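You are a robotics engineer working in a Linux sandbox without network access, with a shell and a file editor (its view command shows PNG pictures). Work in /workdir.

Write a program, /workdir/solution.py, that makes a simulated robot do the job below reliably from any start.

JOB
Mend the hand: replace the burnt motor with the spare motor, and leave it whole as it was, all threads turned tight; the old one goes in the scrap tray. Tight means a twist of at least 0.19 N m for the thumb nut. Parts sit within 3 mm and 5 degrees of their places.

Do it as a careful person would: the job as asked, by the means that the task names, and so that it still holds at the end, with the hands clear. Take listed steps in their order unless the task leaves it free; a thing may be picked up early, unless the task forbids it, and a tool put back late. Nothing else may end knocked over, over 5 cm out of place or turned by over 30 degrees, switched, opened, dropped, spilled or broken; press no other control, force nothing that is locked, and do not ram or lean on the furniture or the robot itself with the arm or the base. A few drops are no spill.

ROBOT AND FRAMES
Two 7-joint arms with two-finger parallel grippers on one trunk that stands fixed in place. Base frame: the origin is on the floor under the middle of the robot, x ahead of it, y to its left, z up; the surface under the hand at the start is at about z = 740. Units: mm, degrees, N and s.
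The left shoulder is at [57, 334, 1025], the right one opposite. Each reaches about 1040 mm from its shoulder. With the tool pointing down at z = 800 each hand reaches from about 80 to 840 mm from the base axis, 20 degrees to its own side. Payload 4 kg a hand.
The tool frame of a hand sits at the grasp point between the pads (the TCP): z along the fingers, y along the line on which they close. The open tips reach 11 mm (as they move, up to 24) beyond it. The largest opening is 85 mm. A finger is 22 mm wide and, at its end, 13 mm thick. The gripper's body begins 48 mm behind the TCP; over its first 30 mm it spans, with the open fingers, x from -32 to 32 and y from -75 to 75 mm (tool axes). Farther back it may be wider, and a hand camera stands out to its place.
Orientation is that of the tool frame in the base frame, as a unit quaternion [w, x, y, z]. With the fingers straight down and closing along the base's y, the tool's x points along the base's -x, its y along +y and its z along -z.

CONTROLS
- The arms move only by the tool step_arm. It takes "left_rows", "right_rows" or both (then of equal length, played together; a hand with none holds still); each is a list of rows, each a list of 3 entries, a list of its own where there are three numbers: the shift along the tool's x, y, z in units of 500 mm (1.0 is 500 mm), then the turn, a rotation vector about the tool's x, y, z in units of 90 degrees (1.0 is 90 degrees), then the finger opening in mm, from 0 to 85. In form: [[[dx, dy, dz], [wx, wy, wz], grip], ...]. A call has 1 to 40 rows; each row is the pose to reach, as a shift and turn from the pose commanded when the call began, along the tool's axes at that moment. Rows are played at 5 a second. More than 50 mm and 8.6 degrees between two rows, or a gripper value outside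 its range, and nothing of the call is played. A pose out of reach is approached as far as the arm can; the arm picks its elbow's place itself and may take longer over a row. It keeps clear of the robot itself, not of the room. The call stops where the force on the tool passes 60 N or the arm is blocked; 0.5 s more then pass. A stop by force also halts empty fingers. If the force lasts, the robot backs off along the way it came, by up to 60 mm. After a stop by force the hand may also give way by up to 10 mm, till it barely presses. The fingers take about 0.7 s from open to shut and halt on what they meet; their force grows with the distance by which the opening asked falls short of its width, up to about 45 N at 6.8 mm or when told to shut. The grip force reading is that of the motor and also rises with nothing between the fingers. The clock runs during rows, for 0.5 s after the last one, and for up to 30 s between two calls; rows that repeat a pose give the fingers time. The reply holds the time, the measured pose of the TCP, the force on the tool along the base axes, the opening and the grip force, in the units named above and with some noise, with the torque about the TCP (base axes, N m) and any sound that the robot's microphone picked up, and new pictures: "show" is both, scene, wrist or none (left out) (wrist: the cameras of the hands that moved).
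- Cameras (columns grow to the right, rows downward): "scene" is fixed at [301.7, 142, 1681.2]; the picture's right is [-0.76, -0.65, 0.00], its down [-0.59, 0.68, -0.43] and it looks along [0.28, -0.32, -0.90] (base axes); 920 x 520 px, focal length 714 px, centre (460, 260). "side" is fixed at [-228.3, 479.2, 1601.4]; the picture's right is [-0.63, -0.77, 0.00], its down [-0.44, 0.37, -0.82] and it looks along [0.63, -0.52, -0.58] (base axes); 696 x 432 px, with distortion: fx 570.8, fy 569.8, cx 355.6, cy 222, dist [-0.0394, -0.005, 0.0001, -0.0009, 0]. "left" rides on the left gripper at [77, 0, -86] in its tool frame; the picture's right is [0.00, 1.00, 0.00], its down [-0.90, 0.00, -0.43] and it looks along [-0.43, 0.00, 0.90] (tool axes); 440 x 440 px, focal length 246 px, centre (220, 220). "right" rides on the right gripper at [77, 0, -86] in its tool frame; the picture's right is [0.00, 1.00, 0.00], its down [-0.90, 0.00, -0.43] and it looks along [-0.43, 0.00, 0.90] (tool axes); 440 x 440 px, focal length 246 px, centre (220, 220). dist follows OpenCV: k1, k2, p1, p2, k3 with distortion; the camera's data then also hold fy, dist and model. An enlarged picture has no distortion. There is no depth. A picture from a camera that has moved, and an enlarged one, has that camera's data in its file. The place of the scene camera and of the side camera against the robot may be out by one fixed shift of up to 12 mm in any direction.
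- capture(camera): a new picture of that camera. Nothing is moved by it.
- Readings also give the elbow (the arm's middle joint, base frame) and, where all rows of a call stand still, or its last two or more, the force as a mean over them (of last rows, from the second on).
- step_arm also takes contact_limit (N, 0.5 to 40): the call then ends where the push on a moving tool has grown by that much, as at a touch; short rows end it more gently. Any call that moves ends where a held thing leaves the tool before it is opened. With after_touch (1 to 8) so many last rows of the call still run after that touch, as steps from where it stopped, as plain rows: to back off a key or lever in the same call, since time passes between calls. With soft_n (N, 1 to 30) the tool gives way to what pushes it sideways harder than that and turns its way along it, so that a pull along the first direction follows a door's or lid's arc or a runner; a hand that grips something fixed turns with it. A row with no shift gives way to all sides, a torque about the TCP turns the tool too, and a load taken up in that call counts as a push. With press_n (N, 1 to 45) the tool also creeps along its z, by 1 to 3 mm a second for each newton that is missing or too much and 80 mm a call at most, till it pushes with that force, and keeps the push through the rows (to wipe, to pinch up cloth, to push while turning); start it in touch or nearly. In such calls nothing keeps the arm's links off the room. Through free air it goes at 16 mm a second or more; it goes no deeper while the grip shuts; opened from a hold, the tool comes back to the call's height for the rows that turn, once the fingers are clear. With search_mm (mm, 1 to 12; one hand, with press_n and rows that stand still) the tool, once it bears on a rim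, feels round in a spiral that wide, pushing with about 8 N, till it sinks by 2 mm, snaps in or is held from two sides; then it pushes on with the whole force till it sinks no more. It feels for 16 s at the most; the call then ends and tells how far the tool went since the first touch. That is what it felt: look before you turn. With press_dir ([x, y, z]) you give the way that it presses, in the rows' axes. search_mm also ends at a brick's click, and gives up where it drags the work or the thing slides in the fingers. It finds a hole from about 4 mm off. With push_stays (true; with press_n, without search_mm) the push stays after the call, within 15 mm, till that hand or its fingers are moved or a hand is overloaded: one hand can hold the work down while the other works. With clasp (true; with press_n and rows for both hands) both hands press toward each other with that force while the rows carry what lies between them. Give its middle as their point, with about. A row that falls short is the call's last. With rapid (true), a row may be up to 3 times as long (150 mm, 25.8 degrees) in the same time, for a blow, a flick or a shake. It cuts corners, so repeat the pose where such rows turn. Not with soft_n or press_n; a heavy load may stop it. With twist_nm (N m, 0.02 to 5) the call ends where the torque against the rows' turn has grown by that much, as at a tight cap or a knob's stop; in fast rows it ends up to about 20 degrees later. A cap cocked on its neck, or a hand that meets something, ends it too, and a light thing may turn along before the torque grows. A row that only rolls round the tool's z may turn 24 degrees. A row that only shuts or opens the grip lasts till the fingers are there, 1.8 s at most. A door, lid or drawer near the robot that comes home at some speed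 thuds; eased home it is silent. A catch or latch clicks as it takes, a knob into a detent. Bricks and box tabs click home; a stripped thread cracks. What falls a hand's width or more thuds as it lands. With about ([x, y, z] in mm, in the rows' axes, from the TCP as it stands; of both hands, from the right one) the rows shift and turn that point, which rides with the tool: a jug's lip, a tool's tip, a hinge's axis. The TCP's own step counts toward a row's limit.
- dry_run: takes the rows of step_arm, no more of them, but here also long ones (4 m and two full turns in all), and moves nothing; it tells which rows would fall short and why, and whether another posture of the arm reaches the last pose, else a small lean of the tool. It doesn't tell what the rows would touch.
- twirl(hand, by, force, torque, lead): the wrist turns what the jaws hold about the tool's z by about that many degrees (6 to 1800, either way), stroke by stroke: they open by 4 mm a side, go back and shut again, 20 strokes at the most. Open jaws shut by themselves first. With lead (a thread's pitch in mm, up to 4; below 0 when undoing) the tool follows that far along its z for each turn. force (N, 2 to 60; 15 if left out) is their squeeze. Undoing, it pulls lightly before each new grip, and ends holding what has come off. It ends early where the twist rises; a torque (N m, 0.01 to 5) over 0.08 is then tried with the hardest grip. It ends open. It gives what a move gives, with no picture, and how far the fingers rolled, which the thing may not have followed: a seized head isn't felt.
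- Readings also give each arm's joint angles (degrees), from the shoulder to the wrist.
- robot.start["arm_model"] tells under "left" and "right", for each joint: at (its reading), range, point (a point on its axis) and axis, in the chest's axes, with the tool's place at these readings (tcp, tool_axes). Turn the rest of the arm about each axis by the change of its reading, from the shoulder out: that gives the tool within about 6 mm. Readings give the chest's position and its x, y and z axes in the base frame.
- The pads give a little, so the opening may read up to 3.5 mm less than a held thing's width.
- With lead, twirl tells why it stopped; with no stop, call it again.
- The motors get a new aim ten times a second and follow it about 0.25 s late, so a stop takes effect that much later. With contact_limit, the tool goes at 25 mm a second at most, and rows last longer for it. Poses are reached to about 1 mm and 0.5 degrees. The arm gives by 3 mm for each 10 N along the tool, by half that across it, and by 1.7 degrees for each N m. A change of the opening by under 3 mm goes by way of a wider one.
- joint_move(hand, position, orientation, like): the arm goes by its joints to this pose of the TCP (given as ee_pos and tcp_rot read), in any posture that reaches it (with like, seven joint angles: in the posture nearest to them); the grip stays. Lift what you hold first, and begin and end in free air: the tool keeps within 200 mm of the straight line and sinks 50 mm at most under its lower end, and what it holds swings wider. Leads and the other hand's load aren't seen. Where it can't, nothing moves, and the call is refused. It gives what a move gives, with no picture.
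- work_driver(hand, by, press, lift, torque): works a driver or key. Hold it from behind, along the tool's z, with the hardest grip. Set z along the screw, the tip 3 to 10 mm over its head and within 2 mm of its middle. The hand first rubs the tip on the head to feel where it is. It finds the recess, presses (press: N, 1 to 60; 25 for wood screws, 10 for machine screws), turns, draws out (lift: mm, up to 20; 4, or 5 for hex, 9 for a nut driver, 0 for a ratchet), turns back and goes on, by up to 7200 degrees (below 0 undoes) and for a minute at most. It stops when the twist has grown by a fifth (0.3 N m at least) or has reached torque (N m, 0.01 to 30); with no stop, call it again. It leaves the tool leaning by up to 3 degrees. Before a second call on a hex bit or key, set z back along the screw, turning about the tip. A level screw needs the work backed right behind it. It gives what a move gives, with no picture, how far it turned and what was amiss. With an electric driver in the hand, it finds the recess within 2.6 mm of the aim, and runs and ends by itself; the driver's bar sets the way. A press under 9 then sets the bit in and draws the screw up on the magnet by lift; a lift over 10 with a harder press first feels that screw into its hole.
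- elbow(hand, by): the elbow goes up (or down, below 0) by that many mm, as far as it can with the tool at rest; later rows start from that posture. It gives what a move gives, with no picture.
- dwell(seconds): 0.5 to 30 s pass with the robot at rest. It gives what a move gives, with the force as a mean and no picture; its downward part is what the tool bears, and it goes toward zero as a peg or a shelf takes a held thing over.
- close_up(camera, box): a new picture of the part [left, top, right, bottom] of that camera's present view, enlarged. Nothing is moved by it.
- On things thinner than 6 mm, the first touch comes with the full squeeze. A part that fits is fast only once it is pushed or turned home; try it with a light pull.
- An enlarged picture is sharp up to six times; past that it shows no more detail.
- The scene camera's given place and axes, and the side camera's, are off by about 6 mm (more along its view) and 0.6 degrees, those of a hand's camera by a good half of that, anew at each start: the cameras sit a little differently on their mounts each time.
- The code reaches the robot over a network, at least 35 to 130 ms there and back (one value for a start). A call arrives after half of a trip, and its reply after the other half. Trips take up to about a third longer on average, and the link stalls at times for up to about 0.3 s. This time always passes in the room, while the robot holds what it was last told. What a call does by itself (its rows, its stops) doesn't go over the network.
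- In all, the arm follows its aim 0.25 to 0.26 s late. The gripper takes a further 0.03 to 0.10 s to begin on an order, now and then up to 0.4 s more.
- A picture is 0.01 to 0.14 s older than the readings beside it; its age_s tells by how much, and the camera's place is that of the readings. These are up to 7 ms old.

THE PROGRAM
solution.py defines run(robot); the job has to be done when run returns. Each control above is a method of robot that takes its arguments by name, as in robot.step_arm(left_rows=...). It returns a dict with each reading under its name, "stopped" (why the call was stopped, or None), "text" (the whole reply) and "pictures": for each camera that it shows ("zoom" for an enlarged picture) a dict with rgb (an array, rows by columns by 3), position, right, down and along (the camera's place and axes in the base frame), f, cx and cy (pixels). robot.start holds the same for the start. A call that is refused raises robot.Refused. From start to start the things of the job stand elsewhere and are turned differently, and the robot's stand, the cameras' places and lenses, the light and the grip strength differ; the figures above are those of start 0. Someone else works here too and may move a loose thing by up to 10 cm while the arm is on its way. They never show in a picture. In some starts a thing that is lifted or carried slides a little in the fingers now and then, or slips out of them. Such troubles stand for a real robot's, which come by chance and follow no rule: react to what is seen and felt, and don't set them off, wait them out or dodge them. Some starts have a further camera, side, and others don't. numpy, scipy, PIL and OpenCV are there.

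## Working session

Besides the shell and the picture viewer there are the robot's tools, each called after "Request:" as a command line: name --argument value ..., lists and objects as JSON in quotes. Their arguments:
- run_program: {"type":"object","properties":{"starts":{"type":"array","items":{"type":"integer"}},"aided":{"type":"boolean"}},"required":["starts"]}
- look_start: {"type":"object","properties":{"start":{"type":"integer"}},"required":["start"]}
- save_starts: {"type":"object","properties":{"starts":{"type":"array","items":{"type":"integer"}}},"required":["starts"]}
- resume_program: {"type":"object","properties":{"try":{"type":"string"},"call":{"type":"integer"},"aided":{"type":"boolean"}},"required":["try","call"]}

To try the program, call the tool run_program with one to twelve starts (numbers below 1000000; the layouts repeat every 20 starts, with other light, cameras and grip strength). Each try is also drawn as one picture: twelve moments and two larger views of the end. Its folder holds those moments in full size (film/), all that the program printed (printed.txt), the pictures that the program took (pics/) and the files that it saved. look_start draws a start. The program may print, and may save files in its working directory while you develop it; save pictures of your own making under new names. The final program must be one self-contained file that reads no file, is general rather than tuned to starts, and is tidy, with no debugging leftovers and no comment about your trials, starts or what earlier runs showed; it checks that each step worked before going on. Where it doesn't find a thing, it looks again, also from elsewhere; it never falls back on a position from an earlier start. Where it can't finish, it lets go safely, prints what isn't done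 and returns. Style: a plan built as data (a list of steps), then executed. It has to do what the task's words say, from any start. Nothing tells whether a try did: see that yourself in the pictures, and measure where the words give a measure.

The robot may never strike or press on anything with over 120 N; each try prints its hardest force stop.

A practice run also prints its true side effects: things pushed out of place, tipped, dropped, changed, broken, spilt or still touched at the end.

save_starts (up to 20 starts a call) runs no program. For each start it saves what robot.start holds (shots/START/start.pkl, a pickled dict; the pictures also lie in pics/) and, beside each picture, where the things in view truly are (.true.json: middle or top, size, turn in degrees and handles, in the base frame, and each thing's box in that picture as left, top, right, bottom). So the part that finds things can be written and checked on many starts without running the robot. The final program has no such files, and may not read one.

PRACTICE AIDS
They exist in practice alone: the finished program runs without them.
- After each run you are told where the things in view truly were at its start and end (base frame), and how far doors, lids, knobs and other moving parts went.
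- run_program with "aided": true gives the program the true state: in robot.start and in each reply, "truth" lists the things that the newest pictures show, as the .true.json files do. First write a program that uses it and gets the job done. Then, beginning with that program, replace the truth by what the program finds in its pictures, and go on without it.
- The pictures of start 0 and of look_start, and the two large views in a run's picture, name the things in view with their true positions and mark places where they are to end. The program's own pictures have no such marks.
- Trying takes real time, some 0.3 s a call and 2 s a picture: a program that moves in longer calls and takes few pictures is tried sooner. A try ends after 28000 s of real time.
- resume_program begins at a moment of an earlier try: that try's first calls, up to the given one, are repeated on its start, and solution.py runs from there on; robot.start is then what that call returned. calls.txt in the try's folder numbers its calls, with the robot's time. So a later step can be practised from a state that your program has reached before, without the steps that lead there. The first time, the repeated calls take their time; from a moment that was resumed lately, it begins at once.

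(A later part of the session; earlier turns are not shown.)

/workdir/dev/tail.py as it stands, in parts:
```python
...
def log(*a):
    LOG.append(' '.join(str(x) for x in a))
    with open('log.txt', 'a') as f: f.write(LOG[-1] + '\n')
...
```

Request:
run_program --starts '[17,20,21,22,23,28,32,38]'

```text
start 17: the program ran to its end; ended at 766 s after 382 calls; force stops 0; side effects: none; picture: runs/013_start17/film.png
truly, at the start (base frame, mm): finger motor middle [664.0, 214.0, 798.0], turned -90.0 degrees; spare motor middle [639.0, 422.0, 764.0], turned -87.0 degrees; drive gear middle [616.0, 205.0, 818.0], turned -90.0 degrees; drive gear middle [664.0, 205.0, 818.0], turned -90.0 degrees; gear guard middle [640.0, 207.0, 838.0], turned -90.0 degrees; thumb nut middle [640.0, 256.0, 838.0], turned -90.0 degrees; thumb nut middle [640.0, 158.0, 838.0], turned -90.0 degrees; burnt motor middle [616.0, 214.0, 798.0], turned -90.0 degrees; scrap tray top [600.0, -100.0, 744.0], turned -90.0 degrees; scrap tray middle [600.0, -100.0, 753.0], turned -90.0 degrees
truly, at the end (base frame, mm): finger motor middle [664.0, 214.0, 798.0], turned -90.0 degrees; spare motor middle [616.0, 214.0, 798.0], turned -90.0 degrees; drive gear middle [615.0, 205.0, 818.0], turned -89.0 degrees; drive gear middle [664.0, 205.0, 818.0], turned -90.0 degrees; gear guard middle [641.0, 206.0, 838.0], turned -90.0 degrees; thumb nut middle [640.0, 256.0, 838.0], turned -131.0 degrees; thumb nut middle [640.0, 158.0, 838.0], turned -177.0 degrees; burnt motor middle [601.0, -101.0, 768.0], turned -160.0 degrees; scrap tray top [600.0, -100.0, 744.0], turned -90.0 degrees; leaflet middle [867.0, 85.0, 873.0], turned -80.0 degrees; scrap tray middle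 [600.0, -100.0, 753.0], turned -90.0 degrees
the first nut holds 0.28 N m
the second nut holds 0.25 N m

start 20: the program ran to its end; ended at 470 s after 269 calls; force stops 0; side effects: none; picture: runs/013_start20/film.png
truly, at the start (base frame, mm): finger motor middle [614.0, 64.0, 798.0], turned -90.0 degrees; spare motor middle [526.0, -18.0, 764.0], turned -18.0 degrees; drive gear middle [566.0, 55.0, 818.0], turned -90.0 degrees; drive gear middle [614.0, 55.0, 818.0], turned -90.0 degrees; gear guard middle [590.0, 57.0, 838.0], turned -90.0 degrees; thumb nut middle [590.0, 106.0, 838.0], turned -90.0 degrees; thumb nut middle [590.0, 8.0, 838.0], turned -90.0 degrees; burnt motor middle [566.0, 64.0, 798.0], turned -90.0 degrees; scrap tray top [550.0, -250.0, 744.0], turned -90.0 degrees; scrap tray middle [550.0, -250.0, 753.0], turned -90.0 degrees
truly, at the end (base frame, mm): finger motor middle [614.0, 64.0, 798.0], turned -90.0 degrees; spare motor middle [526.0, -18.0, 764.0], turned -18.0 degrees; drive gear middle [460.0, 61.0, 746.0], turned -119.0 degrees; drive gear middle [614.0, 55.0, 818.0], turned -90.0 degrees; gear guard middle [715.0, 316.0, 751.0], turned -90.0 degrees; thumb nut middle [460.0, 122.0, 747.0], turned -147.0 degrees; thumb nut middle [475.0, -103.0, 747.0], turned -85.0 degrees; burnt motor middle [549.0, -246.0, 768.0], turned -81.0 degrees; scrap tray top [550.0, -250.0, 744.0], turned -90.0 degrees; scrap tray middle [550.0, -250.0, 753.0], turned -90.0 degrees; leaflet middle [882.0, -34.0, 873.0], turned -77.0 degrees
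trouble (fit the spare motor): the spare motor isn't where it was seen
trouble (fit the spare motor): the spare motor isn't where it was seen
trouble (fit the spare motor): the spare motor isn't where it was seen
trouble (fit the spare motor): the spare motor isn't where it was seen
trouble (fit the spare motor): the spare motor isn't where it was seen
not done: fit the spare motor

start 21: the program ran to its end; ended at 794 s after 400 calls; force stops 0; side effects: none; picture: runs/013_start21/film.png
truly, at the start (base frame, mm): finger motor middle [614.0, 164.0, 798.0], turned -90.0 degrees; spare motor middle [554.0, 348.0, 764.0], turned -171.0 degrees; drive gear middle [566.0, 155.0, 818.0], turned -90.0 degrees; drive gear middle [614.0, 155.0, 818.0], turned -90.0 degrees; gear guard middle [590.0, 157.0, 838.0], turned -90.0 degrees; thumb nut middle [590.0, 206.0, 838.0], turned -90.0 degrees; thumb nut middle [590.0, 108.0, 838.0], turned -90.0 degrees; burnt motor middle [566.0, 164.0, 798.0], turned -90.0 degrees; scrap tray top [550.0, -150.0, 744.0], turned -90.0 degrees; scrap tray middle [550.0, -150.0, 753.0], turned -90.0 degrees
truly, at the end (base frame, mm): finger motor middle [614.0, 164.0, 798.0], turned -90.0 degrees; spare motor middle [566.0, 163.0, 798.0], turned -90.0 degrees; drive gear middle [567.0, 154.0, 818.0], turned -89.0 degrees; drive gear middle [614.0, 155.0, 818.0], turned -90.0 degrees; gear guard middle [591.0, 156.0, 838.0], turned -90.0 degrees; thumb nut middle [590.0, 206.0, 838.0], turned -146.0 degrees; thumb nut middle [590.0, 108.0, 838.0], turned -1.0 degrees; burnt motor middle [551.0, -151.0, 768.0], turned -100.0 degrees; scrap tray top [550.0, -150.0, 744.0], turned -90.0 degrees; leaflet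 middle [818.0, 77.0, 873.0], turned -103.0 degrees; scrap tray middle [550.0, -150.0, 753.0], turned -90.0 degrees
trouble (fit the guard): the guard slipped out of the fingers
the first nut holds 0.27 N m
the second nut holds 0.35 N m

start 22: the program ran to its end; ended at 748 s after 391 calls; force stops 0; side effects: none; picture: runs/013_start22/film.png
truly, at the start (base frame, mm): finger motor middle [564.0, 114.0, 798.0], turned -90.0 degrees; spare motor middle [395.0, 362.0, 764.0], turned 126.0 degrees; drive gear middle [516.0, 105.0, 818.0], turned -90.0 degrees; drive gear middle [564.0, 105.0, 818.0], turned -90.0 degrees; gear guard middle [540.0, 107.0, 838.0], turned -90.0 degrees; thumb nut middle [540.0, 156.0, 838.0], turned -90.0 degrees; thumb nut middle [540.0, 58.0, 838.0], turned -90.0 degrees; burnt motor middle [516.0, 114.0, 798.0], turned -90.0 degrees; scrap tray top [500.0, -200.0, 744.0], turned -90.0 degrees; scrap tray middle [500.0, -200.0, 753.0], turned -90.0 degrees
truly, at the end (base frame, mm): finger motor middle [564.0, 114.0, 798.0], turned -90.0 degrees; spare motor middle [516.0, 113.0, 798.0], turned -90.0 degrees; drive gear middle [516.0, 104.0, 818.0], turned -90.0 degrees; drive gear middle [564.0, 105.0, 818.0], turned -90.0 degrees; gear guard middle [540.0, 106.0, 838.0], turned -90.0 degrees; thumb nut middle [540.0, 156.0, 838.0], turned -173.0 degrees; thumb nut middle [540.0, 58.0, 838.0], turned -11.0 degrees; burnt motor middle [501.0, -200.0, 768.0], turned -80.0 degrees; scrap tray top [500.0, -200.0, 744.0], turned -90.0 degrees; scrap tray middle [500.0, -200.0, 753.0], turned -90.0 degrees; leaflet middle [834.0, -15.0, 873.0], turned -107.0 degrees
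trouble (take off the first nut): the first nut slipped out of the fingers
the first nut holds 0.31 N m
the second nut holds 0.27 N m

start 23: the program ran to its end; ended at 800 s after 419 calls; force stops 0; side effects: none; picture: runs/013_start23/film.png
truly, at the start (base frame, mm): finger motor middle [614.0, 114.0, 798.0], turned -90.0 degrees; spare motor middle [451.0, 33.0, 764.0], turned -54.0 degrees; drive gear middle [566.0, 105.0, 818.0], turned -90.0 degrees; drive gear middle [614.0, 105.0, 818.0], turned -90.0 degrees; gear guard middle [590.0, 107.0, 838.0], turned -90.0 degrees; thumb nut middle [590.0, 156.0, 838.0], turned -90.0 degrees; thumb nut middle [590.0, 58.0, 838.0], turned -90.0 degrees; burnt motor middle [566.0, 114.0, 798.0], turned -90.0 degrees; scrap tray top [550.0, -200.0, 744.0], turned -90.0 degrees; scrap tray middle [550.0, -200.0, 753.0], turned -90.0 degrees; leaflet middle [826.0, 31.0, 873.0], turned -104.0 degrees
truly, at the end (base frame, mm): finger motor middle [614.0, 114.0, 798.0], turned -90.0 degrees; spare motor middle [566.0, 114.0, 798.0], turned -90.0 degrees; drive gear middle [565.0, 105.0, 818.0], turned -89.0 degrees; drive gear middle [614.0, 105.0, 818.0], turned -90.0 degrees; gear guard middle [590.0, 106.0, 838.0], turned -90.0 degrees; thumb nut middle [590.0, 156.0, 838.0], turned -111.0 degrees; thumb nut middle [590.0, 58.0, 838.0], turned 173.0 degrees; burnt motor middle [549.0, -195.0, 768.0], turned -60.0 degrees; scrap tray top [550.0, -200.0, 744.0], turned -90.0 degrees; leaflet middle [826.0, 31.0, 873.0], turned -104.0 degrees; scrap tray middle [550.0, -200.0, 753.0], turned -90.0 degrees
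the first nut holds 0.27 N m
the second nut holds 0.27 N m
trouble (check the hand): not seen in place: first nut
trouble (check the hand): not seen in place: first nut
trouble (check the hand): not seen in place: first nut
trouble (check the hand): not seen in place: first nut
trouble (check the hand): not seen in place: first nut
not done: check the hand

start 28: the program ran to its end; ended at 815 s after 411 calls; force stops 0; side effects: none; picture: runs/013_start28/film.png
truly, at the start (base frame, mm): finger motor middle [614.0, 14.0, 798.0], turned -90.0 degrees; spare motor middle [602.0, 180.0, 764.0], turned 163.0 degrees; drive gear middle [566.0, 5.0, 818.0], turned -90.0 degrees; drive gear middle [614.0, 5.0, 818.0], turned -90.0 degrees; gear guard middle [590.0, 7.0, 838.0], turned -90.0 degrees; thumb nut middle [590.0, 56.0, 838.0], turned -90.0 degrees; thumb nut middle [590.0, -42.0, 838.0], turned -90.0 degrees; burnt motor middle [566.0, 14.0, 798.0], turned -90.0 degrees; scrap tray top [550.0, -300.0, 744.0], turned -90.0 degrees; scrap tray middle [550.0, -300.0, 753.0], turned -90.0 degrees
truly, at the end (base frame, mm): finger motor middle [614.0, 14.0, 798.0], turned -90.0 degrees; spare motor middle [566.0, 14.0, 798.0], turned -90.0 degrees; drive gear middle [566.0, 5.0, 818.0], turned -89.0 degrees; drive gear middle [614.0, 5.0, 818.0], turned -90.0 degrees; gear guard middle [590.0, 6.0, 838.0], turned -90.0 degrees; thumb nut middle [590.0, 56.0, 838.0], turned -145.0 degrees; thumb nut middle [590.0, -42.0, 838.0], turned -17.0 degrees; burnt motor middle [552.0, -303.0, 768.0], turned -80.0 degrees; scrap tray top [550.0, -300.0, 744.0], turned -90.0 degrees; scrap tray middle [550.0, -300.0, 753.0], turned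 -90.0 degrees; leaflet middle [976.0, -67.0, 873.0], turned -95.0 degrees
the first nut holds 0.26 N m
the second nut holds 0.31 N m

start 32: the program ran to its end; ended at 821 s after 381 calls; force stops 0; side effects: none; picture: runs/013_start32/film.png
truly, at the start (base frame, mm): finger motor middle [614.0, 14.0, 798.0], turned -90.0 degrees; spare motor middle [777.0, 118.0, 764.0], turned 174.0 degrees; drive gear middle [566.0, 5.0, 818.0], turned -90.0 degrees; drive gear middle [614.0, 5.0, 818.0], turned -90.0 degrees; gear guard middle [590.0, 7.0, 838.0], turned -90.0 degrees; thumb nut middle [590.0, 56.0, 838.0], turned -90.0 degrees; thumb nut middle [590.0, -42.0, 838.0], turned -90.0 degrees; burnt motor middle [566.0, 14.0, 798.0], turned -90.0 degrees; scrap tray top [550.0, -300.0, 744.0], turned -90.0 degrees; scrap tray middle [550.0, -300.0, 753.0], turned -90.0 degrees
truly, at the end (base frame, mm): finger motor middle [614.0, 14.0, 798.0], turned -90.0 degrees; spare motor middle [566.0, 14.0, 798.0], turned -90.0 degrees; drive gear middle [566.0, 4.0, 818.0], turned -89.0 degrees; drive gear middle [614.0, 5.0, 818.0], turned -90.0 degrees; gear guard middle [591.0, 7.0, 838.0], turned -90.0 degrees; thumb nut middle [590.0, 56.0, 838.0], turned 174.0 degrees; thumb nut middle [590.0, -42.0, 838.0], turned -16.0 degrees; burnt motor middle [552.0, -303.0, 768.0], turned -81.0 degrees; scrap tray top [550.0, -300.0, 744.0], turned -90.0 degrees; scrap tray middle [550.0, -300.0, 753.0], turned -90.0 degrees; leaflet middle [938.0, 79.0, 873.0], turned -92.0 degrees
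the first nut holds 0.26 N m
the second nut holds 0.26 N m

start 38: the program ran to its end; ended at 896 s after 430 calls; force stops 0; side effects: none; picture: runs/013_start38/film.png
truly, at the start (base frame, mm): finger motor middle [714.0, 114.0, 798.0], turned -90.0 degrees; spare motor middle [823.0, 369.0, 764.0], turned -133.0 degrees; drive gear middle [666.0, 105.0, 818.0], turned -90.0 degrees; drive gear middle [714.0, 105.0, 818.0], turned -90.0 degrees; gear guard middle [690.0, 107.0, 838.0], turned -90.0 degrees; thumb nut middle [690.0, 156.0, 838.0], turned -90.0 degrees; thumb nut middle [690.0, 58.0, 838.0], turned -90.0 degrees; burnt motor middle [666.0, 114.0, 798.0], turned -90.0 degrees; scrap tray top [650.0, -200.0, 744.0], turned -90.0 degrees; scrap tray middle [650.0, -200.0, 753.0], turned -90.0 degrees
truly, at the end (base frame, mm): finger motor middle [714.0, 114.0, 798.0], turned -90.0 degrees; spare motor middle [666.0, 114.0, 798.0], turned -90.0 degrees; drive gear middle [665.0, 105.0, 818.0], turned -90.0 degrees; drive gear middle [714.0, 105.0, 818.0], turned -90.0 degrees; gear guard middle [691.0, 106.0, 838.0], turned -90.0 degrees; thumb nut middle [690.0, 156.0, 838.0], turned -103.0 degrees; thumb nut middle [690.0, 58.0, 838.0], turned 48.0 degrees; burnt motor middle [648.0, -194.0, 768.0], turned -81.0 degrees; scrap tray top [650.0, -200.0, 744.0], turned -90.0 degrees; scrap tray middle [650.0, -200.0, 753.0], turned -90.0 degrees; leaflet middle [1015.0, 136.0, 873.0], turned -105.0 degrees
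trouble (fit the spare motor): the spare motor doesn't go home
the first nut holds 0.28 N m
the second nut holds 0.30 N m
```

```bash
cd /workdir/runs; cat > ../dev/ctx.sh <<'P'
#!/bin/bash
# ctx.sh run before after : log round the first trouble
grep -m${4:-1} -B$2 -A$3 ">>> trouble" /workdir/runs/$1/log.txt | sed 's/stopped in row/STOP/; s/; the commanded pose now lies on the row.s line, as far along as the tool got//; s/ close_up$//; s/set_aside\///; s/take_off\///' | cut -c1-${W:-175}
P
chmod +x ../dev/ctx.sh; ../dev/ctx.sh 013_start20 22 0; echo; ../dev/ctx.sh 013_start21 8 32; echo; ../dev/ctx.sh 013_start22 6 28
```

```text
177 scrap/close_up
>>> done: put the burnt motor in the scrap tray
===== 8 fit the spare motor after call 177
178 370.4 fit/fetch/take/travel 11 [503.7, -11.3, 819.5] y161.4 l20.1 q 8.9 F [-1.1, 0.2, 0.4] T 0.01 w 33.7 0.0 
179 fit/fetch/take/see/close_up
   match blue guess ([525.9, -18.6, 739.2], -18.6, 0.0) -> None None
180 372.4 fit/fetch/take/search/views/look_at/travel 4 [485.7, 3.9, 931.8] y150.1 l0.1 q 0.7 F [-0.1, -0.2, 0.8] T -0.02 w 33.7 0.0 
181 fit/fetch/take/search/views/picture capture
182 373.8 fit/fetch/take/search/inspect/look_at/travel 3 [480.9, 6.7, 871.0] y150.1 l0.0 q 1.5 F [0.2, -0.5, -0.3] T -0.03 w 33.7 0.0 
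183 fit/fetch/take/search/inspect/close_up
   match blue guess ([525.8, -18.4, 739.0], -24.1, 0.0) -> ([526.2, -18.7, 739.0], -19.0, 0.0) 0.69
184 376.1 fit/fetch/take/travel 4 [504.7, -12.6, 819.5] y161.2 l20.1 q -1.1 F [-0.2, 0.2, -0.2] T 0.03 w 33.7 0.0 
185 fit/fetch/take/see/close_up
   match blue guess ([526.2, -18.7, 739.0], -19.0, 0.0) -> None None
186 378.0 fit/fetch/take/search/views/look_at/travel 4 [486.5, 3.8, 933.1] y149.7 l0.1 q -2.5 F [0.3, -0.2, 0.4] T 0.0 w 33.7 0.0 
187 fit/fetch/take/search/views/picture capture
188 379.4 fit/fetch/take/search/inspect/look_at/travel 3 [481.5, 7.7, 870.9] y149.7 l0.2 q -2.0 F [-0.2, -0.2, 0.1] T -0.01 w 33.7 0.1 
189 fit/fetch/take/search/inspect/close_up
   match blue guess ([525.8, -18.6, 739.0], -23.8, 0.0) -> ([526.0, -18.8, 739.1], -18.6, 0.0) 0.77
190 381.7 fit/fetch/take/travel 4 [504.9, -12.0, 818.9] y161.5 l19.7 q -15.3 F [0.0, 0.1, -0.1] T -0.01 w 33.7 0.0 
191 fit/fetch/take/see/close_up
   match blue guess ([526.0, -18.8, 739.1], -18.6, 0.0) -> None None
>>> trouble (fit the spare motor): the spare motor isn't where it was seen

209 430.6 fit/fetch/take/travel 1 [565.6, 153.8, 882.1] y-87.2 l0.2 q -81.6 F [-0.3, 0.3, -0.2] T 0.0 w 31.7 0.0 
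210 432.7 fit/fetch/take/travel 7 [688.4, 386.6, 881.9] y-90.3 l0.6 q -63.8 F [-0.3, 0.0, 0.6] T 0.01 w 30.2 0.0 
211 433.9 fit/fetch/take/travel 3 [684.4, 384.9, 819.8] y-90.3 l0.3 q -60.9 F [-0.3, -0.4, 0.3] T 0.0 w 30.2 0.0 
212 fit/fetch/take/see/close_up
   match black guess ([685.8, 385.8, 739.7], -90.2, 0.0) -> ([685.6, 384.7, 739.4], -90.0, 0.0) 0.71
213 437.6 fit/fetch/take/creep 14 [686.7, 384.1, 769.9] y-90.2 l0.3 q -60.1 F [0.3, 0.3, 0.7] T -0.01 w 30.2 0.0 
214 438.9 fit/fetch/take/jaws 1 [686.7, 384.2, 770.0] y-90.2 l0.3 q -60.1 F [-0.1, 1.0, 1.0] T -0.01 w 14.2 47.6 
215 442.1 fit/fetch/lift/move 13 [687.0, 385.2, 820.4] y-90.2 l0.3 q -61.2 F [0.0, -0.7, -0.5] T 0.04 w 0.0 36.8 
>>> trouble (fit the guard): the guard slipped out of the fingers
216 443.0 withdraw/move 14 [687.2, 385.0, 820.6] y-90.2 l0.3 q -61.2 F [0.2, 0.0, -0.4] T -0.01 w 0.0 37.0 STOP 1 : the held thing left the tool; the commanded pose is now the
217 444.8 fit/fetch/take/search/views/look_at/travel 5 [686.5, 341.2, 936.3] y-90.2 l0.3 q -69.5 F [0.5, 0.2, 0.8] T -0.01 w 0.0 37.0 
218 fit/fetch/take/search/views/picture capture
219 446.4 fit/fetch/take/search/inspect/look_at/travel 3 [689.1, 342.0, 866.0] y-90.2 l0.2 q -66.4 F [0.4, -0.2, 0.4] T -0.01 w 0.0 36.6 
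220 fit/fetch/take/search/inspect/close_up
   match black guess ([687.6, 386.2, 739.7], 84.0, 0.0) -> ([687.4, 386.0, 739.9], 89.0, 0.0) 0.62
221 448.2 fit/fetch/take/travel 3 [687.7, 386.7, 820.6] y-90.8 l0.1 q -60.9 F [-0.3, 1.0, -0.4] T -0.04 w 29.7 0.0 
222 fit/fetch/take/see/close_up
   match black guess ([687.4, 386.0, 739.9], -91.0, 0.0) -> ([687.2, 385.3, 739.5], -90.2, 0.0) 0.69
223 451.9 fit/fetch/take/creep 14 [687.9, 385.3, 769.6] y-90.3 l0.1 q -59.9 F [-0.5, 0.2, -1.2] T 0.03 w 29.7 0.1 
224 453.1 fit/fetch/take/jaws 1 [687.9, 385.4, 769.8] y-90.3 l0.1 q -59.8 F [0.3, 0.4, 0.2] T 0.0 w 14.2 47.6 
225 456.5 fit/fetch/lift/move 13 [687.4, 384.2, 819.8] y-90.3 l0.1 q -61.5 F [0.0, -1.5, -0.9] T 0.02 w 14.2 47.8 
226 458.0 fit/insert/set_down/travel 2 [687.6, 385.1, 885.1] y-90.3 l0.1 q -63.4 F [0.1, 0.8, -0.9] T 0.0 w 14.2 47.6 
227 460.0 fit/insert/set_down/travel 7 [589.9, 156.2, 883.5] y-90.2 l0.3 q -79.8 F [0.0, 0.8, -1.1] T 0.03 w 14.2 47.6 
228 461.1 fit/insert/set_down/travel 2 [590.3, 155.9, 881.0] y-90.2 l0.2 q -79.6 F [0.1, -0.3, -1.8] T -0.01 w 14.2 47.6 
229 fit/insert/set_down/see_hold/close_up
   match black guess ([590.4, 155.7, 850.7], -90.2, 0.2) -> ([590.4, 155.8, 850.7], -90.2, 0.5) 0.63
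   hold [-0.2, -0.0, 30.3] -> [-0.2, -0.0, 30.3] turn [0.0, 0.0, 0.0]
230 466.2 fit/insert/set_down/creep 21 [590.7, 156.0, 856.9] y-90.3 l0.1 q -78.7 F [-0.1, -0.2, 0.5] T 0.0 w 14.2 48.1 STOP 21 : TOUCH
231 467.3 fit/release/jaws 1 [590.7, 156.0, 856.9] y-90.3 l0.1 q -78.7 F [-0.7, -0.7, -0.4] T 0.03 w 22.0 0.1 
232 469.1 fit/release/move 6 [590.6, 156.2, 882.7] y-90.2 l0.1 q -79.9 F [-0.3, 0.0, -0.6] T -0.03 w 22.0 0.0 
233 fit/see/close_up
   match black guess ([590.0, 156.6, 826.7], -90.1, 0.0) -> ([590.7, 156.1, 826.6], -90.4, 0.0) 0.56
>>> done: fit the guard
===== 11 put on the first nut after call 233
234 471.3 screw_on/fetch/take/travel 4 [458.6, 221.5, 882.7] y-98.6 l0.2 q -63.5 F [0.1, 0.0, 0.4] T 0.0 w 38.9 0.0 
235 472.6 screw_on/fetch/take/travel 3 [458.0, 222.5, 822.7] y-98.5 l0.1 q -58.0 F [0.5, -0.3, -0.5] T 0.01 w 38.9 0.0 
236 screw_on/fetch/take/see/close_up
   match brass guess ([459.4, 222.3, 739.7], -38.6, 0.0) -> ([459.4, 222.2, 739.9], -38.6, 0.0) 0.87
237 476.4 screw_on/fetch/take/creep 15 [458.9, 222.3, 766.5] y-98.5 l0.1 q -51.5 F [-0.1, -0.5, -0.8] T -0.02 w 38.9 0.0 
238 477.6 screw_on/fetch/take/jaws 1 [458.8, 222.4, 766.4] y-98.5 l0.1 q -51.5 F [-0.5, -0.2, 0.9] T 0.01 w 23.3 47.6 
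239 481.1 screw_on/fetch/lift/move 14 [460.3, 222.2, 821.6] y-98.5 l0.1 q -57.6 F [0.4, -0.8, 0.0] T 0.05 w 23.3 47.8 

71 133.2 unscrew/jaws 1 [540.3, 155.7, 863.8] y4.2 l0.4 q 114.8 F [-0.8, -1.4, 1.2] T 0.0 w 23.0 27.4 
72 138.1 unscrew/roll 14 [540.3, 155.6, 864.7] y-45.5 l0.5 q -113.9 F [0.3, 0.9, -1.4] T -0.05 w 23.0 26.8 
73 139.8 unscrew/holds_fast/move 6 [539.8, 155.8, 873.2] y-45.5 l0.5 q -114.4 F [-0.6, 0.8, -0.6] T 0.05 w 23.0 27.0 
74 141.1 unscrew/jaws 1 [539.8, 155.8, 873.1] y-45.5 l0.5 q -114.4 F [-1.2, -0.4, -0.5] T -0.02 w 23.0 45.1 
75 142.6 lift/move 5 [540.1, 155.9, 890.9] y-45.5 l0.5 q -115.4 F [0.5, -0.3, -0.3] T -0.01 w 23.0 45.9 
76 144.6 park/set_down/travel 4 [410.6, 170.7, 854.6] y-45.5 l0.4 q -108.5 F [0.6, 0.2, -0.5] T 0.0 w 7.9 2.0 
>>> trouble (take off the first nut): the first nut slipped out of the fingers
77 145.5 withdraw/jaws 1 [410.9, 171.2, 854.5] y-45.5 l0.4 q -108.4 F [0.9, -1.0, -0.7] T 0.0 w 13.9 0.1 
78 147.5 withdraw/move 7 [410.3, 171.9, 889.5] y-45.5 l0.4 q -111.9 F [0.3, -0.3, -0.7] T 0.01 w 13.9 0.1 
79 148.8 take/search/views/look_at/travel 3 [432.5, 131.3, 934.3] y-59.7 l0.2 q -108.9 F [0.2, -0.2, 0.0] T 0.0 w 13.9 0.0 
80 take/search/views/picture capture
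81 150.3 take/search/inspect/look_at/travel 3 [455.7, 130.8, 862.0] y-59.7 l0.2 q -103.0 F [0.1, -0.3, 1.0] T 0.0 w 13.9 0.1 
82 take/search/inspect/close_up
   match brass guess ([433.3, 168.5, 739.2], 5.7, 0.0) -> ([433.2, 168.7, 739.2], 4.3, 0.0) 0.87
83 152.0 take/travel 3 [433.7, 168.5, 821.1] y-45.5 l0.1 q -105.9 F [-0.7, 0.9, 0.1] T 0.0 w 38.6 0.1 
84 take/see/close_up
   match brass guess ([433.2, 168.7, 739.2], -45.7, 0.0) -> ([432.7, 168.9, 739.4], -45.7, 0.0) 0.93
85 155.8 take/creep 15 [432.6, 169.0, 766.3] y-45.6 l0.1 q -100.0 F [-0.7, -0.8, 0.0] T -0.03 w 38.6 0.1 
86 156.9 take/jaws 1 [432.5, 169.1, 766.1] y-45.6 l0.1 q -100.0 F [0.5, 0.1, 0.1] T -0.01 w 23.4 46.9 
87 160.3 lift/move 14 [432.6, 168.7, 821.1] y-45.6 l0.1 q -105.9 F [0.1, 0.9, 0.3] T 0.0 w 23.4 47.0 
88 161.4 park/set_down/travel 2 [410.1, 172.6, 823.1] y-45.6 l0.1 q -104.6 F [-0.5, -0.8, -0.4] T -0.03 w 23.4 46.8 
89 park/set_down/see_hold/close_up
   match brass guess ([410.3, 172.5, 796.4], -45.6, 0.1) -> ([410.4, 172.3, 796.7], -45.6, 0.4) 0.93
   hold [-0.3, -0.0, 26.7] -> [-0.3, -0.0, 26.7] turn [0.0, 0.0, 0.0]
90 165.8 park/set_down/creep 20 [410.3, 172.5, 765.9] y-45.6 l0.1 q -98.3 F [0.4, 0.7, 0.9] T 0.01 w 23.4 46.9 STOP 19 : TOUCH
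91 166.8 park/release/jaws 1 [410.3, 172.6, 765.9] y-45.6 l0.1 q -98.3 F [0.4, -0.4, -0.3] T -0.01 w 37.1 0.1 
92 169.8 park/release/move 12 [409.7, 172.1, 821.0] y-45.6 l0.1 q -105.0 F [-0.1, 0.7, -0.3] T -0.03 w 37.1 0.1 
93 see/close_up
   match brass guess ([410.5, 172.4, 739.2], -45.6, 0.0) -> ([410.6, 172.3, 739.3], -45.6, 0.0) 0.9
>>> done: take off the first nut
===== 4 take off the second nut after call 93
94 172.6 take/travel 2 [409.9, 172.7, 881.2] y-45.6 l0.1 q -111.1 F [-0.5, 0.1, 0.5] T 0.02 w 37.1 0.2 
95 177.4 take/travel 21 [478.4, 112.2, 880.8] y149.1 l0.0 q 20.2 F [-0.9, -0.8, 0.1] T -0.02 w 27.9 0.1 
96 181.8 take/travel 19 [540.7, 58.6, 881.4] y-0.2 l0.2 q 144.7 F [0.1, -0.2, 0.9] T 0.0 w 27.9 0.1 
97 182.8 take/travel 2 [540.7, 58.6, 878.1] y-0.0 l0.2 q 144.5 F [-0.5, -0.5, -0.8] T -0.01 w 27.9 0.0 
```

```bash
cd /workdir/runs; ../dev/ctx.sh 013_start23 9 0; echo; W=260 ../dev/ctx.sh 013_start38 34 24; grep -h -B2 "   hold" 013_start*/log.txt | grep "   hold" | grep -v "turn \[-\?0.0, -\?0.0, -\?0.0\]"
```

```text
===== 15 check the hand after call 388
389 780.6 check_and_clear/look_at/travel 3 [568.2, 66.7, 914.4] y-120.1 l0.3 q -63.6 F [0.7, -0.5, -0.1] T -0.01 w 27.3 0.0 
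390 check_and_clear/see/close_up
   match brass guess ([590.2, 156.1, 830.6], -90.0, 0.0) -> None None
391 check_and_clear/see/close_up
   match brass guess ([590.2, 58.1, 830.6], -90.0, 0.0) -> ([590.3, 58.5, 830.7], -90.0, 0.0) 0.88
392 check_and_clear/see/close_up
   match black guess ([590.2, 107.1, 826.6], -90.0, 0.0) -> ([590.7, 106.1, 826.3], -89.3, 0.0) 0.58
393 782.4 check_and_clear/travel 3 [568.3, 67.5, 975.1] y-120.0 l0.2 q -65.7 F [0.6, 0.3, 0.4] T 0.04 w 85.3 0.1 
>>> trouble (check the hand): not seen in place: first nut

   match blue guess ([575.3, 231.8, 739.2], -132.7, 0.0) -> ([574.7, 231.6, 739.2], -132.5, 0.0) 0.87
193 406.6 fit/fetch/take/creep 11 [575.0, 231.9, 786.8] y-132.6 l0.3 q -32.2 F [0.1, -0.7, 1.0] T 0.01 w 33.8 0.0 
194 407.7 fit/fetch/take/jaws 1 [575.0, 232.0, 786.8] y-132.6 l0.3 q -32.2 F [0.5, 0.3, -0.3] T 0.0 w 18.2 52.7 
195 410.1 fit/fetch/lift/move 9 [574.7, 232.5, 821.2] y-132.6 l0.3 q -33.8 F [0.0, 0.1, 0.0] T 0.01 w 18.2 52.4 
196 411.4 fit/insert/set_down/travel 2 [574.6, 230.8, 887.8] y-132.6 l0.3 q -36.2 F [0.0, -0.2, -0.4] T 0.02 w 18.2 52.7 
197 413.2 fit/insert/set_down/travel 6 [666.8, 114.2, 885.9] y-89.9 l0.3 q -91.4 F [-0.4, -0.1, -0.4] T 0.01 w 18.2 52.6 
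198 414.4 fit/insert/set_down/travel 3 [666.3, 114.2, 845.1] y-90.1 l0.3 q -90.0 F [-0.1, 0.6, -0.2] T 0.03 w 18.2 52.9 
199 fit/insert/set_down/see_hold/close_up
   match blue guess ([666.1, 113.8, 797.5], -90.1, 0.3) -> None None
   match blue guess ([666.1, 113.8, 797.5], -90.1, 0.3) -> ([665.6, 109.4, 797.0], -90.2, 4.8) 0.6
   hold [-0.3, 0.0, 47.6] -> [-4.7, -0.5, 48.1] turn [0.0, -4.7, 0.1]
200 417.7 fit/insert/set_down/creep 21 [666.4, 113.9, 835.4] y-90.1 l4.6 q -93.1 F [-0.4, 0.0, 0.6] T 0.0 w 18.2 52.3 STOP 12 : TOUCH
201 434.9 fit/insert 2 [666.5, 114.8, 835.4] y-89.3 l4.9 q -94.7 F [-1.0, -1.9, 5.7] T -0.07 w 18.2 52.2 the left tool went since the first touch: [0.0, 0.7, -0.1]
202 436.0 fit/insert/move 3 [666.6, 117.1, 842.9] y-88.5 l4.9 q -95.2 F [0.3, 0.1, 0.0] T 0.01 w 18.2 53.3 
203 437.1 fit/insert/set_down/travel 2 [666.6, 117.4, 887.7] y-88.5 l4.9 q -96.3 F [0.0, -0.2, 0.2] T -0.02 w 18.2 52.4 
204 437.8 fit/insert/set_down/travel 1 [666.6, 114.9, 888.0] y-89.4 l4.9 q -95.8 F [0.8, -0.5, -0.9] T -0.01 w 18.2 52.2 
205 439.0 fit/insert/set_down/travel 3 [665.6, 115.4, 846.2] y-89.4 l4.9 q -94.8 F [0.5, 0.4, -0.1] T 0.02 w 18.2 52.3 
206 fit/insert/set_down/see_hold/close_up
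   match blue guess ([665.0, 114.7, 797.9], -89.6, 0.2) -> None None
   match blue guess ([665.0, 114.7, 797.9], -89.6, 0.2) -> None None
   hold [-4.7, -0.5, 48.1] -> [-4.7, -0.5, 48.1] turn [0.0, 0.0, 0.0]
207 442.1 fit/insert/set_down/creep 21 [666.4, 113.9, 835.4] y-89.4 l4.9 q -94.9 F [-0.3, -0.4, 0.9] T -0.04 w 18.2 52.8 STOP 11 : TOUCH
208 459.3 fit/insert 2 [665.8, 115.4, 835.4] y-90.2 l4.8 q -94.4 F [-0.6, 0.2, 5.6] T 0.03 w 18.2 52.8 the left tool went since the first touch: [-0.8, 1.6, 0.1]
209 460.5 fit/insert/move 3 [665.3, 116.6, 843.1] y-89.3 l5.0 q -95.7 F [0.2, -0.5, 0.1] T 0.01 w 18.2 52.6 
210 461.5 fit/insert/set_down/travel 2 [666.5, 116.4, 888.0] y-89.2 l5.1 q -96.9 F [-0.3, 0.3, -1.1] T -0.04 w 18.2 52.9 
211 462.2 fit/insert/set_down/travel 1 [666.3, 115.1, 888.6] y-89.3 l4.5 q -96.5 F [-0.1, 0.6, 1.3] T 0.03 w 18.2 52.4 
212 463.4 fit/insert/set_down/travel 3 [666.2, 115.1, 847.3] y-89.3 l4.4 q -95.7 F [0.1, 0.0, -0.4] T 0.01 w 18.2 52.6 
213 fit/insert/set_down/see_hold/close_up
   match blue guess ([665.7, 114.0, 799.0], -89.4, 0.4) -> None None
   match blue guess ([665.7, 114.0, 799.0], -89.4, 0.4) -> None None
   hold [-4.7, -0.5, 48.1] -> [-4.7, -0.5, 48.1] turn [0.0, 0.0, 0.0]
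214 466.2 fit/insert/set_down/creep 21 [666.6, 114.9, 836.3] y-89.8 l4.4 q -95.1 F [-0.1, -0.2, -1.1] T 0.03 w 18.2 52.6 STOP 10 : TOUCH
215 483.4 fit/insert 2 [666.4, 116.6, 835.5] y-90.4 l4.7 q -95.0 F [-1.2, 0.2, 5.8] T 0.01 w 18.2 52.4 the left tool went since the first touch: [-0.1, 2.1, 0.0]
216 484.6 fit/insert/move 3 [667.4, 117.8, 842.8] y-89.4 l4.7 q -96.1 F [-0.1, -0.7, 0.1] T -0.01 w 18.2 52.7 
>>> trouble (fit the spare motor): the spare motor doesn't go home
217 487.1 withdraw/move 10 [666.9, 118.2, 889.1] y-89.4 l4.7 q -97.0 F [0.8, -0.1, -0.6] T -0.03 w 18.2 53.4 
218 489.5 fit/fetch/park/set_down/travel 4 [573.0, 230.3, 860.3] y-89.4 l4.9 q -82.0 F [0.0, -0.3, -0.3] T 0.03 w 18.2 52.9 
219 491.2 fit/fetch/park/set_down/travel 2 [572.6, 231.7, 845.8] y-89.4 l4.6 q -80.6 F [0.7, 0.1, -1.1] T 0.0 w 18.2 52.7 
220 fit/fetch/park/set_down/see_hold/close_up
   match blue guess ([572.2, 230.8, 797.5], -89.6, 0.2) -> None None
   match blue guess ([572.2, 230.8, 797.5], -89.6, 0.2) -> None None
   hold [-4.7, -0.5, 48.1] -> [-4.7, -0.5, 48.1] turn [0.0, 0.0, 0.0]
221 495.7 fit/fetch/park/set_down/creep 20 [575.0, 232.3, 787.9] y-89.4 l4.6 q -78.7 F [1.1, 0.0, 0.0] T -0.02 w 18.2 52.5 STOP 18 : TOUCH
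222 496.7 fit/fetch/park/release/jaws 1 [575.0, 232.3, 787.9] y-89.4 l4.6 q -78.7 F [0.2, 0.5, -0.1] T -0.01 w 33.0 0.1 
223 498.7 fit/fetch/park/release/move 7 [575.7, 230.4, 821.5] y-89.4 l4.6 q -80.2 F [-0.3, 0.9, -0.5] T -0.01 w 33.0 0.1 
224 500.3 fit/fetch/take/travel 2 [574.6, 231.8, 821.7] y-89.5 l0.2 q -76.0 F [-0.4, 0.4, -0.4] T -0.03 w 33.6 0.0 
225 fit/fetch/take/see/close_up
   match blue guess ([574.6, 231.4, 739.2], -89.6, 0.0) -> ([574.8, 233.8, 739.1], -89.6, 0.0) 0.9
226 503.2 fit/fetch/take/creep 11 [574.5, 233.2, 787.4] y-89.5 l0.1 q -74.4 F [0.2, -0.5, -0.5] T -0.03 w 33.6 0.0 
227 504.4 fit/fetch/take/jaws 1 [574.4, 233.2, 787.5] y-89.5 l0.1 q -74.4 F [0.3, 0.0, -0.2] T -0.01 w 17.9 53.0 
228 506.8 fit/fetch/lift/move 9 [573.7, 233.8, 821.2] y-89.5 l0.2 q -75.9 F [-0.5, 0.2, -1.2] T -0.02 w 17.9 52.8 
229 508.1 fit/insert/set_down/travel 2 [573.2, 234.1, 887.1] y-89.5 l0.3 q -79.0 F [-1.4, -0.2, -0.9] T 0.0 w 17.9 52.7 
230 509.6 fit/insert/set_down/travel 4 [667.0, 113.7, 886.9] y-89.9 l0.1 q -94.6 F [-0.4, 0.1, -0.3] T 0.01 w 17.9 52.6 
231 510.8 fit/insert/set_down/travel 3 [665.1, 114.2, 845.9] y-89.9 l0.2 q -92.7 F [0.8, 0.2, 0.8] T 0.01 w 17.9 52.3 
232 fit/insert/set_down/see_hold/close_up
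   match blue guess ([665.1, 114.6, 797.5], -89.9, 0.2) -> None None
   match blue guess ([665.1, 114.6, 797.5], -89.9, 0.2) -> ([664.9, 113.7, 797.0], -90.5, 0.7) 0.7
   hold [0.6, 0.0, 48.4] -> [-0.3, -0.2, 48.9] turn [-0.1, -0.5, 0.5]
233 514.1 fit/insert/set_down/creep 21 [666.3, 113.1, 835.9] y-89.5 l0.7 q -93.7 F [0.2, -1.3, -1.1] T -0.02 w 17.9 52.4 STOP 12 : TOUCH
   hold [0.0, 0.0, 27.0] -> [0.0, -0.5, 28.2] turn [-0.0, -1.6, -0.0]
   hold [-0.8, 0.0, 25.7] -> [-1.6, -0.3, 25.0] turn [-0.2, -0.3, -0.4]
   hold [1.0, 0.0, 25.1] -> [-0.6, 0.2, 24.7] turn [-0.0, 0.1, -1.9]
   hold [0.3, -0.0, 47.3] -> [-0.6, 0.7, 47.9] turn [0.1, 0.5, -0.2]
   hold [0.0, 0.0, 27.0] -> [1.0, 0.1, 26.9] turn [-0.0, -2.4, -0.0]
   hold [-0.3, 0.0, 47.6] -> [-4.7, -0.5, 48.1] turn [0.0, -4.7, 0.1]
   hold [0.6, 0.0, 48.4] -> [-0.3, -0.2, 48.9] turn [-0.1, -0.5, 0.5]
```

```bash
cd /workdir/dev; python3 fits.py 013_start20:179,183,185 013_start23:390 013_start38:199,206,220,232
```

```text
(no output)
```

View /tmp/a.png

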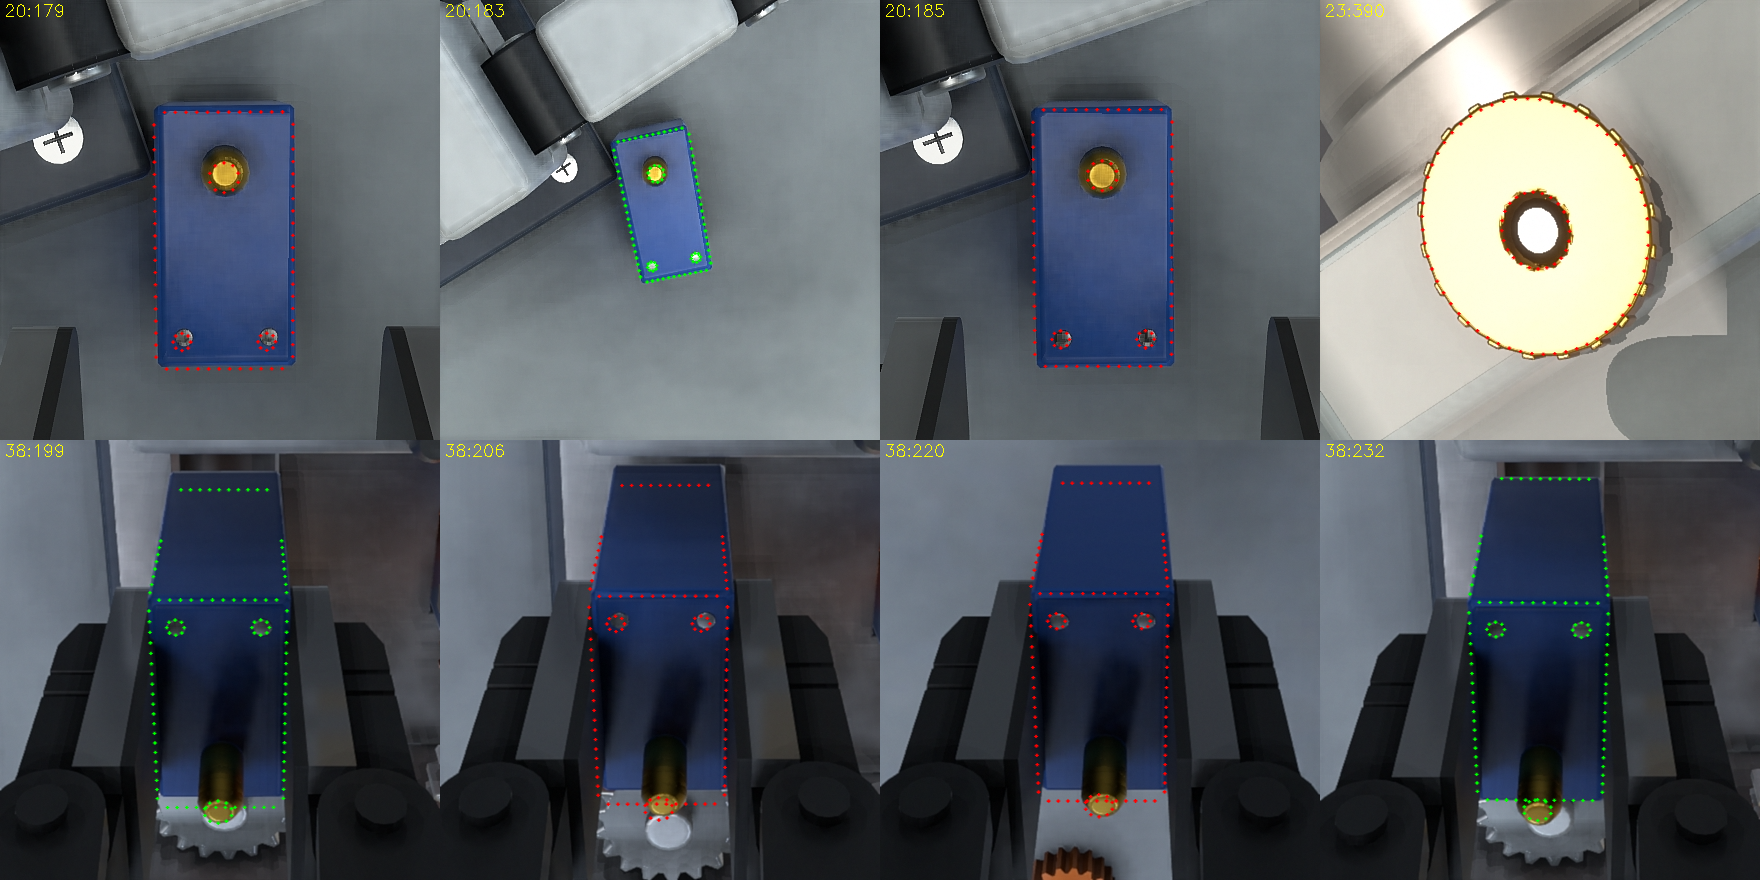

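```bash
cd /workdir/runs; for s in 21 22 28; do grep -B22 "second nut holds\|first nut holds 0.31" 013_start$s/log.txt | grep -v dwell | tail -9 | cut -c1-150; echo; done; grep -h "fit/insert 2\|screw_on/insert 2" 013*/log.txt | sed 's/ y.*the left tool went since the first touch//' | cut -c1-110
```

```text
374 765.4 tighten/roll 2 [590.0, 107.8, 858.2] y-102.8 l0.1 q -79.4 F [-1.1, -0.4, 1.1] T 0.41 w 22.3 48.1 
379 770.9 tighten/roll 2 [590.0, 107.9, 858.1] y-106.3 l0.2 q -76.5 F [0.1, -0.9, -0.6] T 0.32 w 22.3 48.3 
384 776.5 tighten/roll 2 [590.0, 107.9, 858.1] y-109.7 l0.2 q -73.5 F [-0.7, 0.7, 0.6] T 0.47 w 22.3 48.1 
389 782.2 tighten/roll 2 [590.1, 108.1, 858.0] y-112.8 l0.1 q -70.6 F [-1.2, 0.8, 2.5] T 0.47 w 22.9 48.2 
>>> the second nut holds 0.35 N m

>>> the first nut holds 0.31 N m
--
363 719.2 tighten/roll 2 [540.0, 57.6, 856.3] y-106.7 l0.2 q -84.5 F [0.3, -0.1, -1.8] T 0.17 w 22.7 46.9 
364 720.9 tighten/roll 2 [540.0, 57.6, 856.3] y-110.4 l0.4 q -81.4 F [0.1, -0.1, -1.1] T 0.15 w 22.7 46.7 
365 721.8 tighten/roll 2 [540.0, 57.7, 856.3] y-113.5 l0.3 q -78.7 F [1.4, 0.5, -5.5] T 0.3 w 22.7 46.5 
370 727.0 tighten/roll 2 [540.0, 57.9, 856.5] y-116.7 l0.1 q -75.8 F [-0.8, -0.8, -4.6] T 0.48 w 22.7 47.0 
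375 732.2 tighten/roll 2 [540.1, 57.9, 856.7] y-120.2 l0.1 q -72.9 F [0.0, 0.0, -2.7] T 0.51 w 22.8 46.5 
380 737.4 tighten/roll 2 [540.1, 58.2, 857.0] y-123.8 l0.2 q -69.9 F [-0.4, 0.2, -2.7] T 0.51 w 23.1 46.6 
>>> the second nut holds 0.27 N m

385 788.5 tighten/roll 2 [589.6, -43.3, 857.9] y-118.0 l0.4 q -84.4 F [-4.9, -0.6, -0.4] T 0.34 w 22.4 45.7 
390 793.9 tighten/roll 2 [589.5, -43.0, 858.1] y-121.4 l0.3 q -81.0 F [-5.3, -0.1, 1.1] T 0.3 w 22.4 45.9 
395 799.2 tighten/roll 2 [589.5, -42.9, 858.0] y-124.7 l0.1 q -78.1 F [-3.7, -0.2, -1.0] T 0.42 w 22.4 46.0 
400 804.6 tighten/roll 2 [589.7, -42.7, 858.0] y-128.3 l0.3 q -74.8 F [-5.1, -0.2, 0.4] T 0.54 w 22.7 45.8 
>>> the second nut holds 0.31 N m

204 417.9 fit/insert 2 [565.0, 105.1, 834.8]: [-2.6, -0.3, -9.4] | stopped in row 2 : it sank and bears again,
206 431.3 fit/insert 2 [565.0, 14.0, 821.8]: [-1.2, 0.3, 0.2] | stopped in row 2 : it sank and bears again, or
202 440.3 fit/insert 2 [565.5, 15.0, 822.0]: [-1.2, -0.2, 0.0]
201 434.9 fit/insert 2 [666.5, 114.8, 835.4]: [0.0, 0.7, -0.1]
208 459.3 fit/insert 2 [665.8, 115.4, 835.4]: [-0.8, 1.6, 0.1]
215 483.4 fit/insert 2 [666.4, 116.6, 835.5]: [-0.1, 2.1, 0.0]
234 520.0 fit/insert 2 [665.0, 113.5, 821.4]: [-1.2, 0.3, 0.1] | stopped in row 2 : it sank and bears again, o
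```

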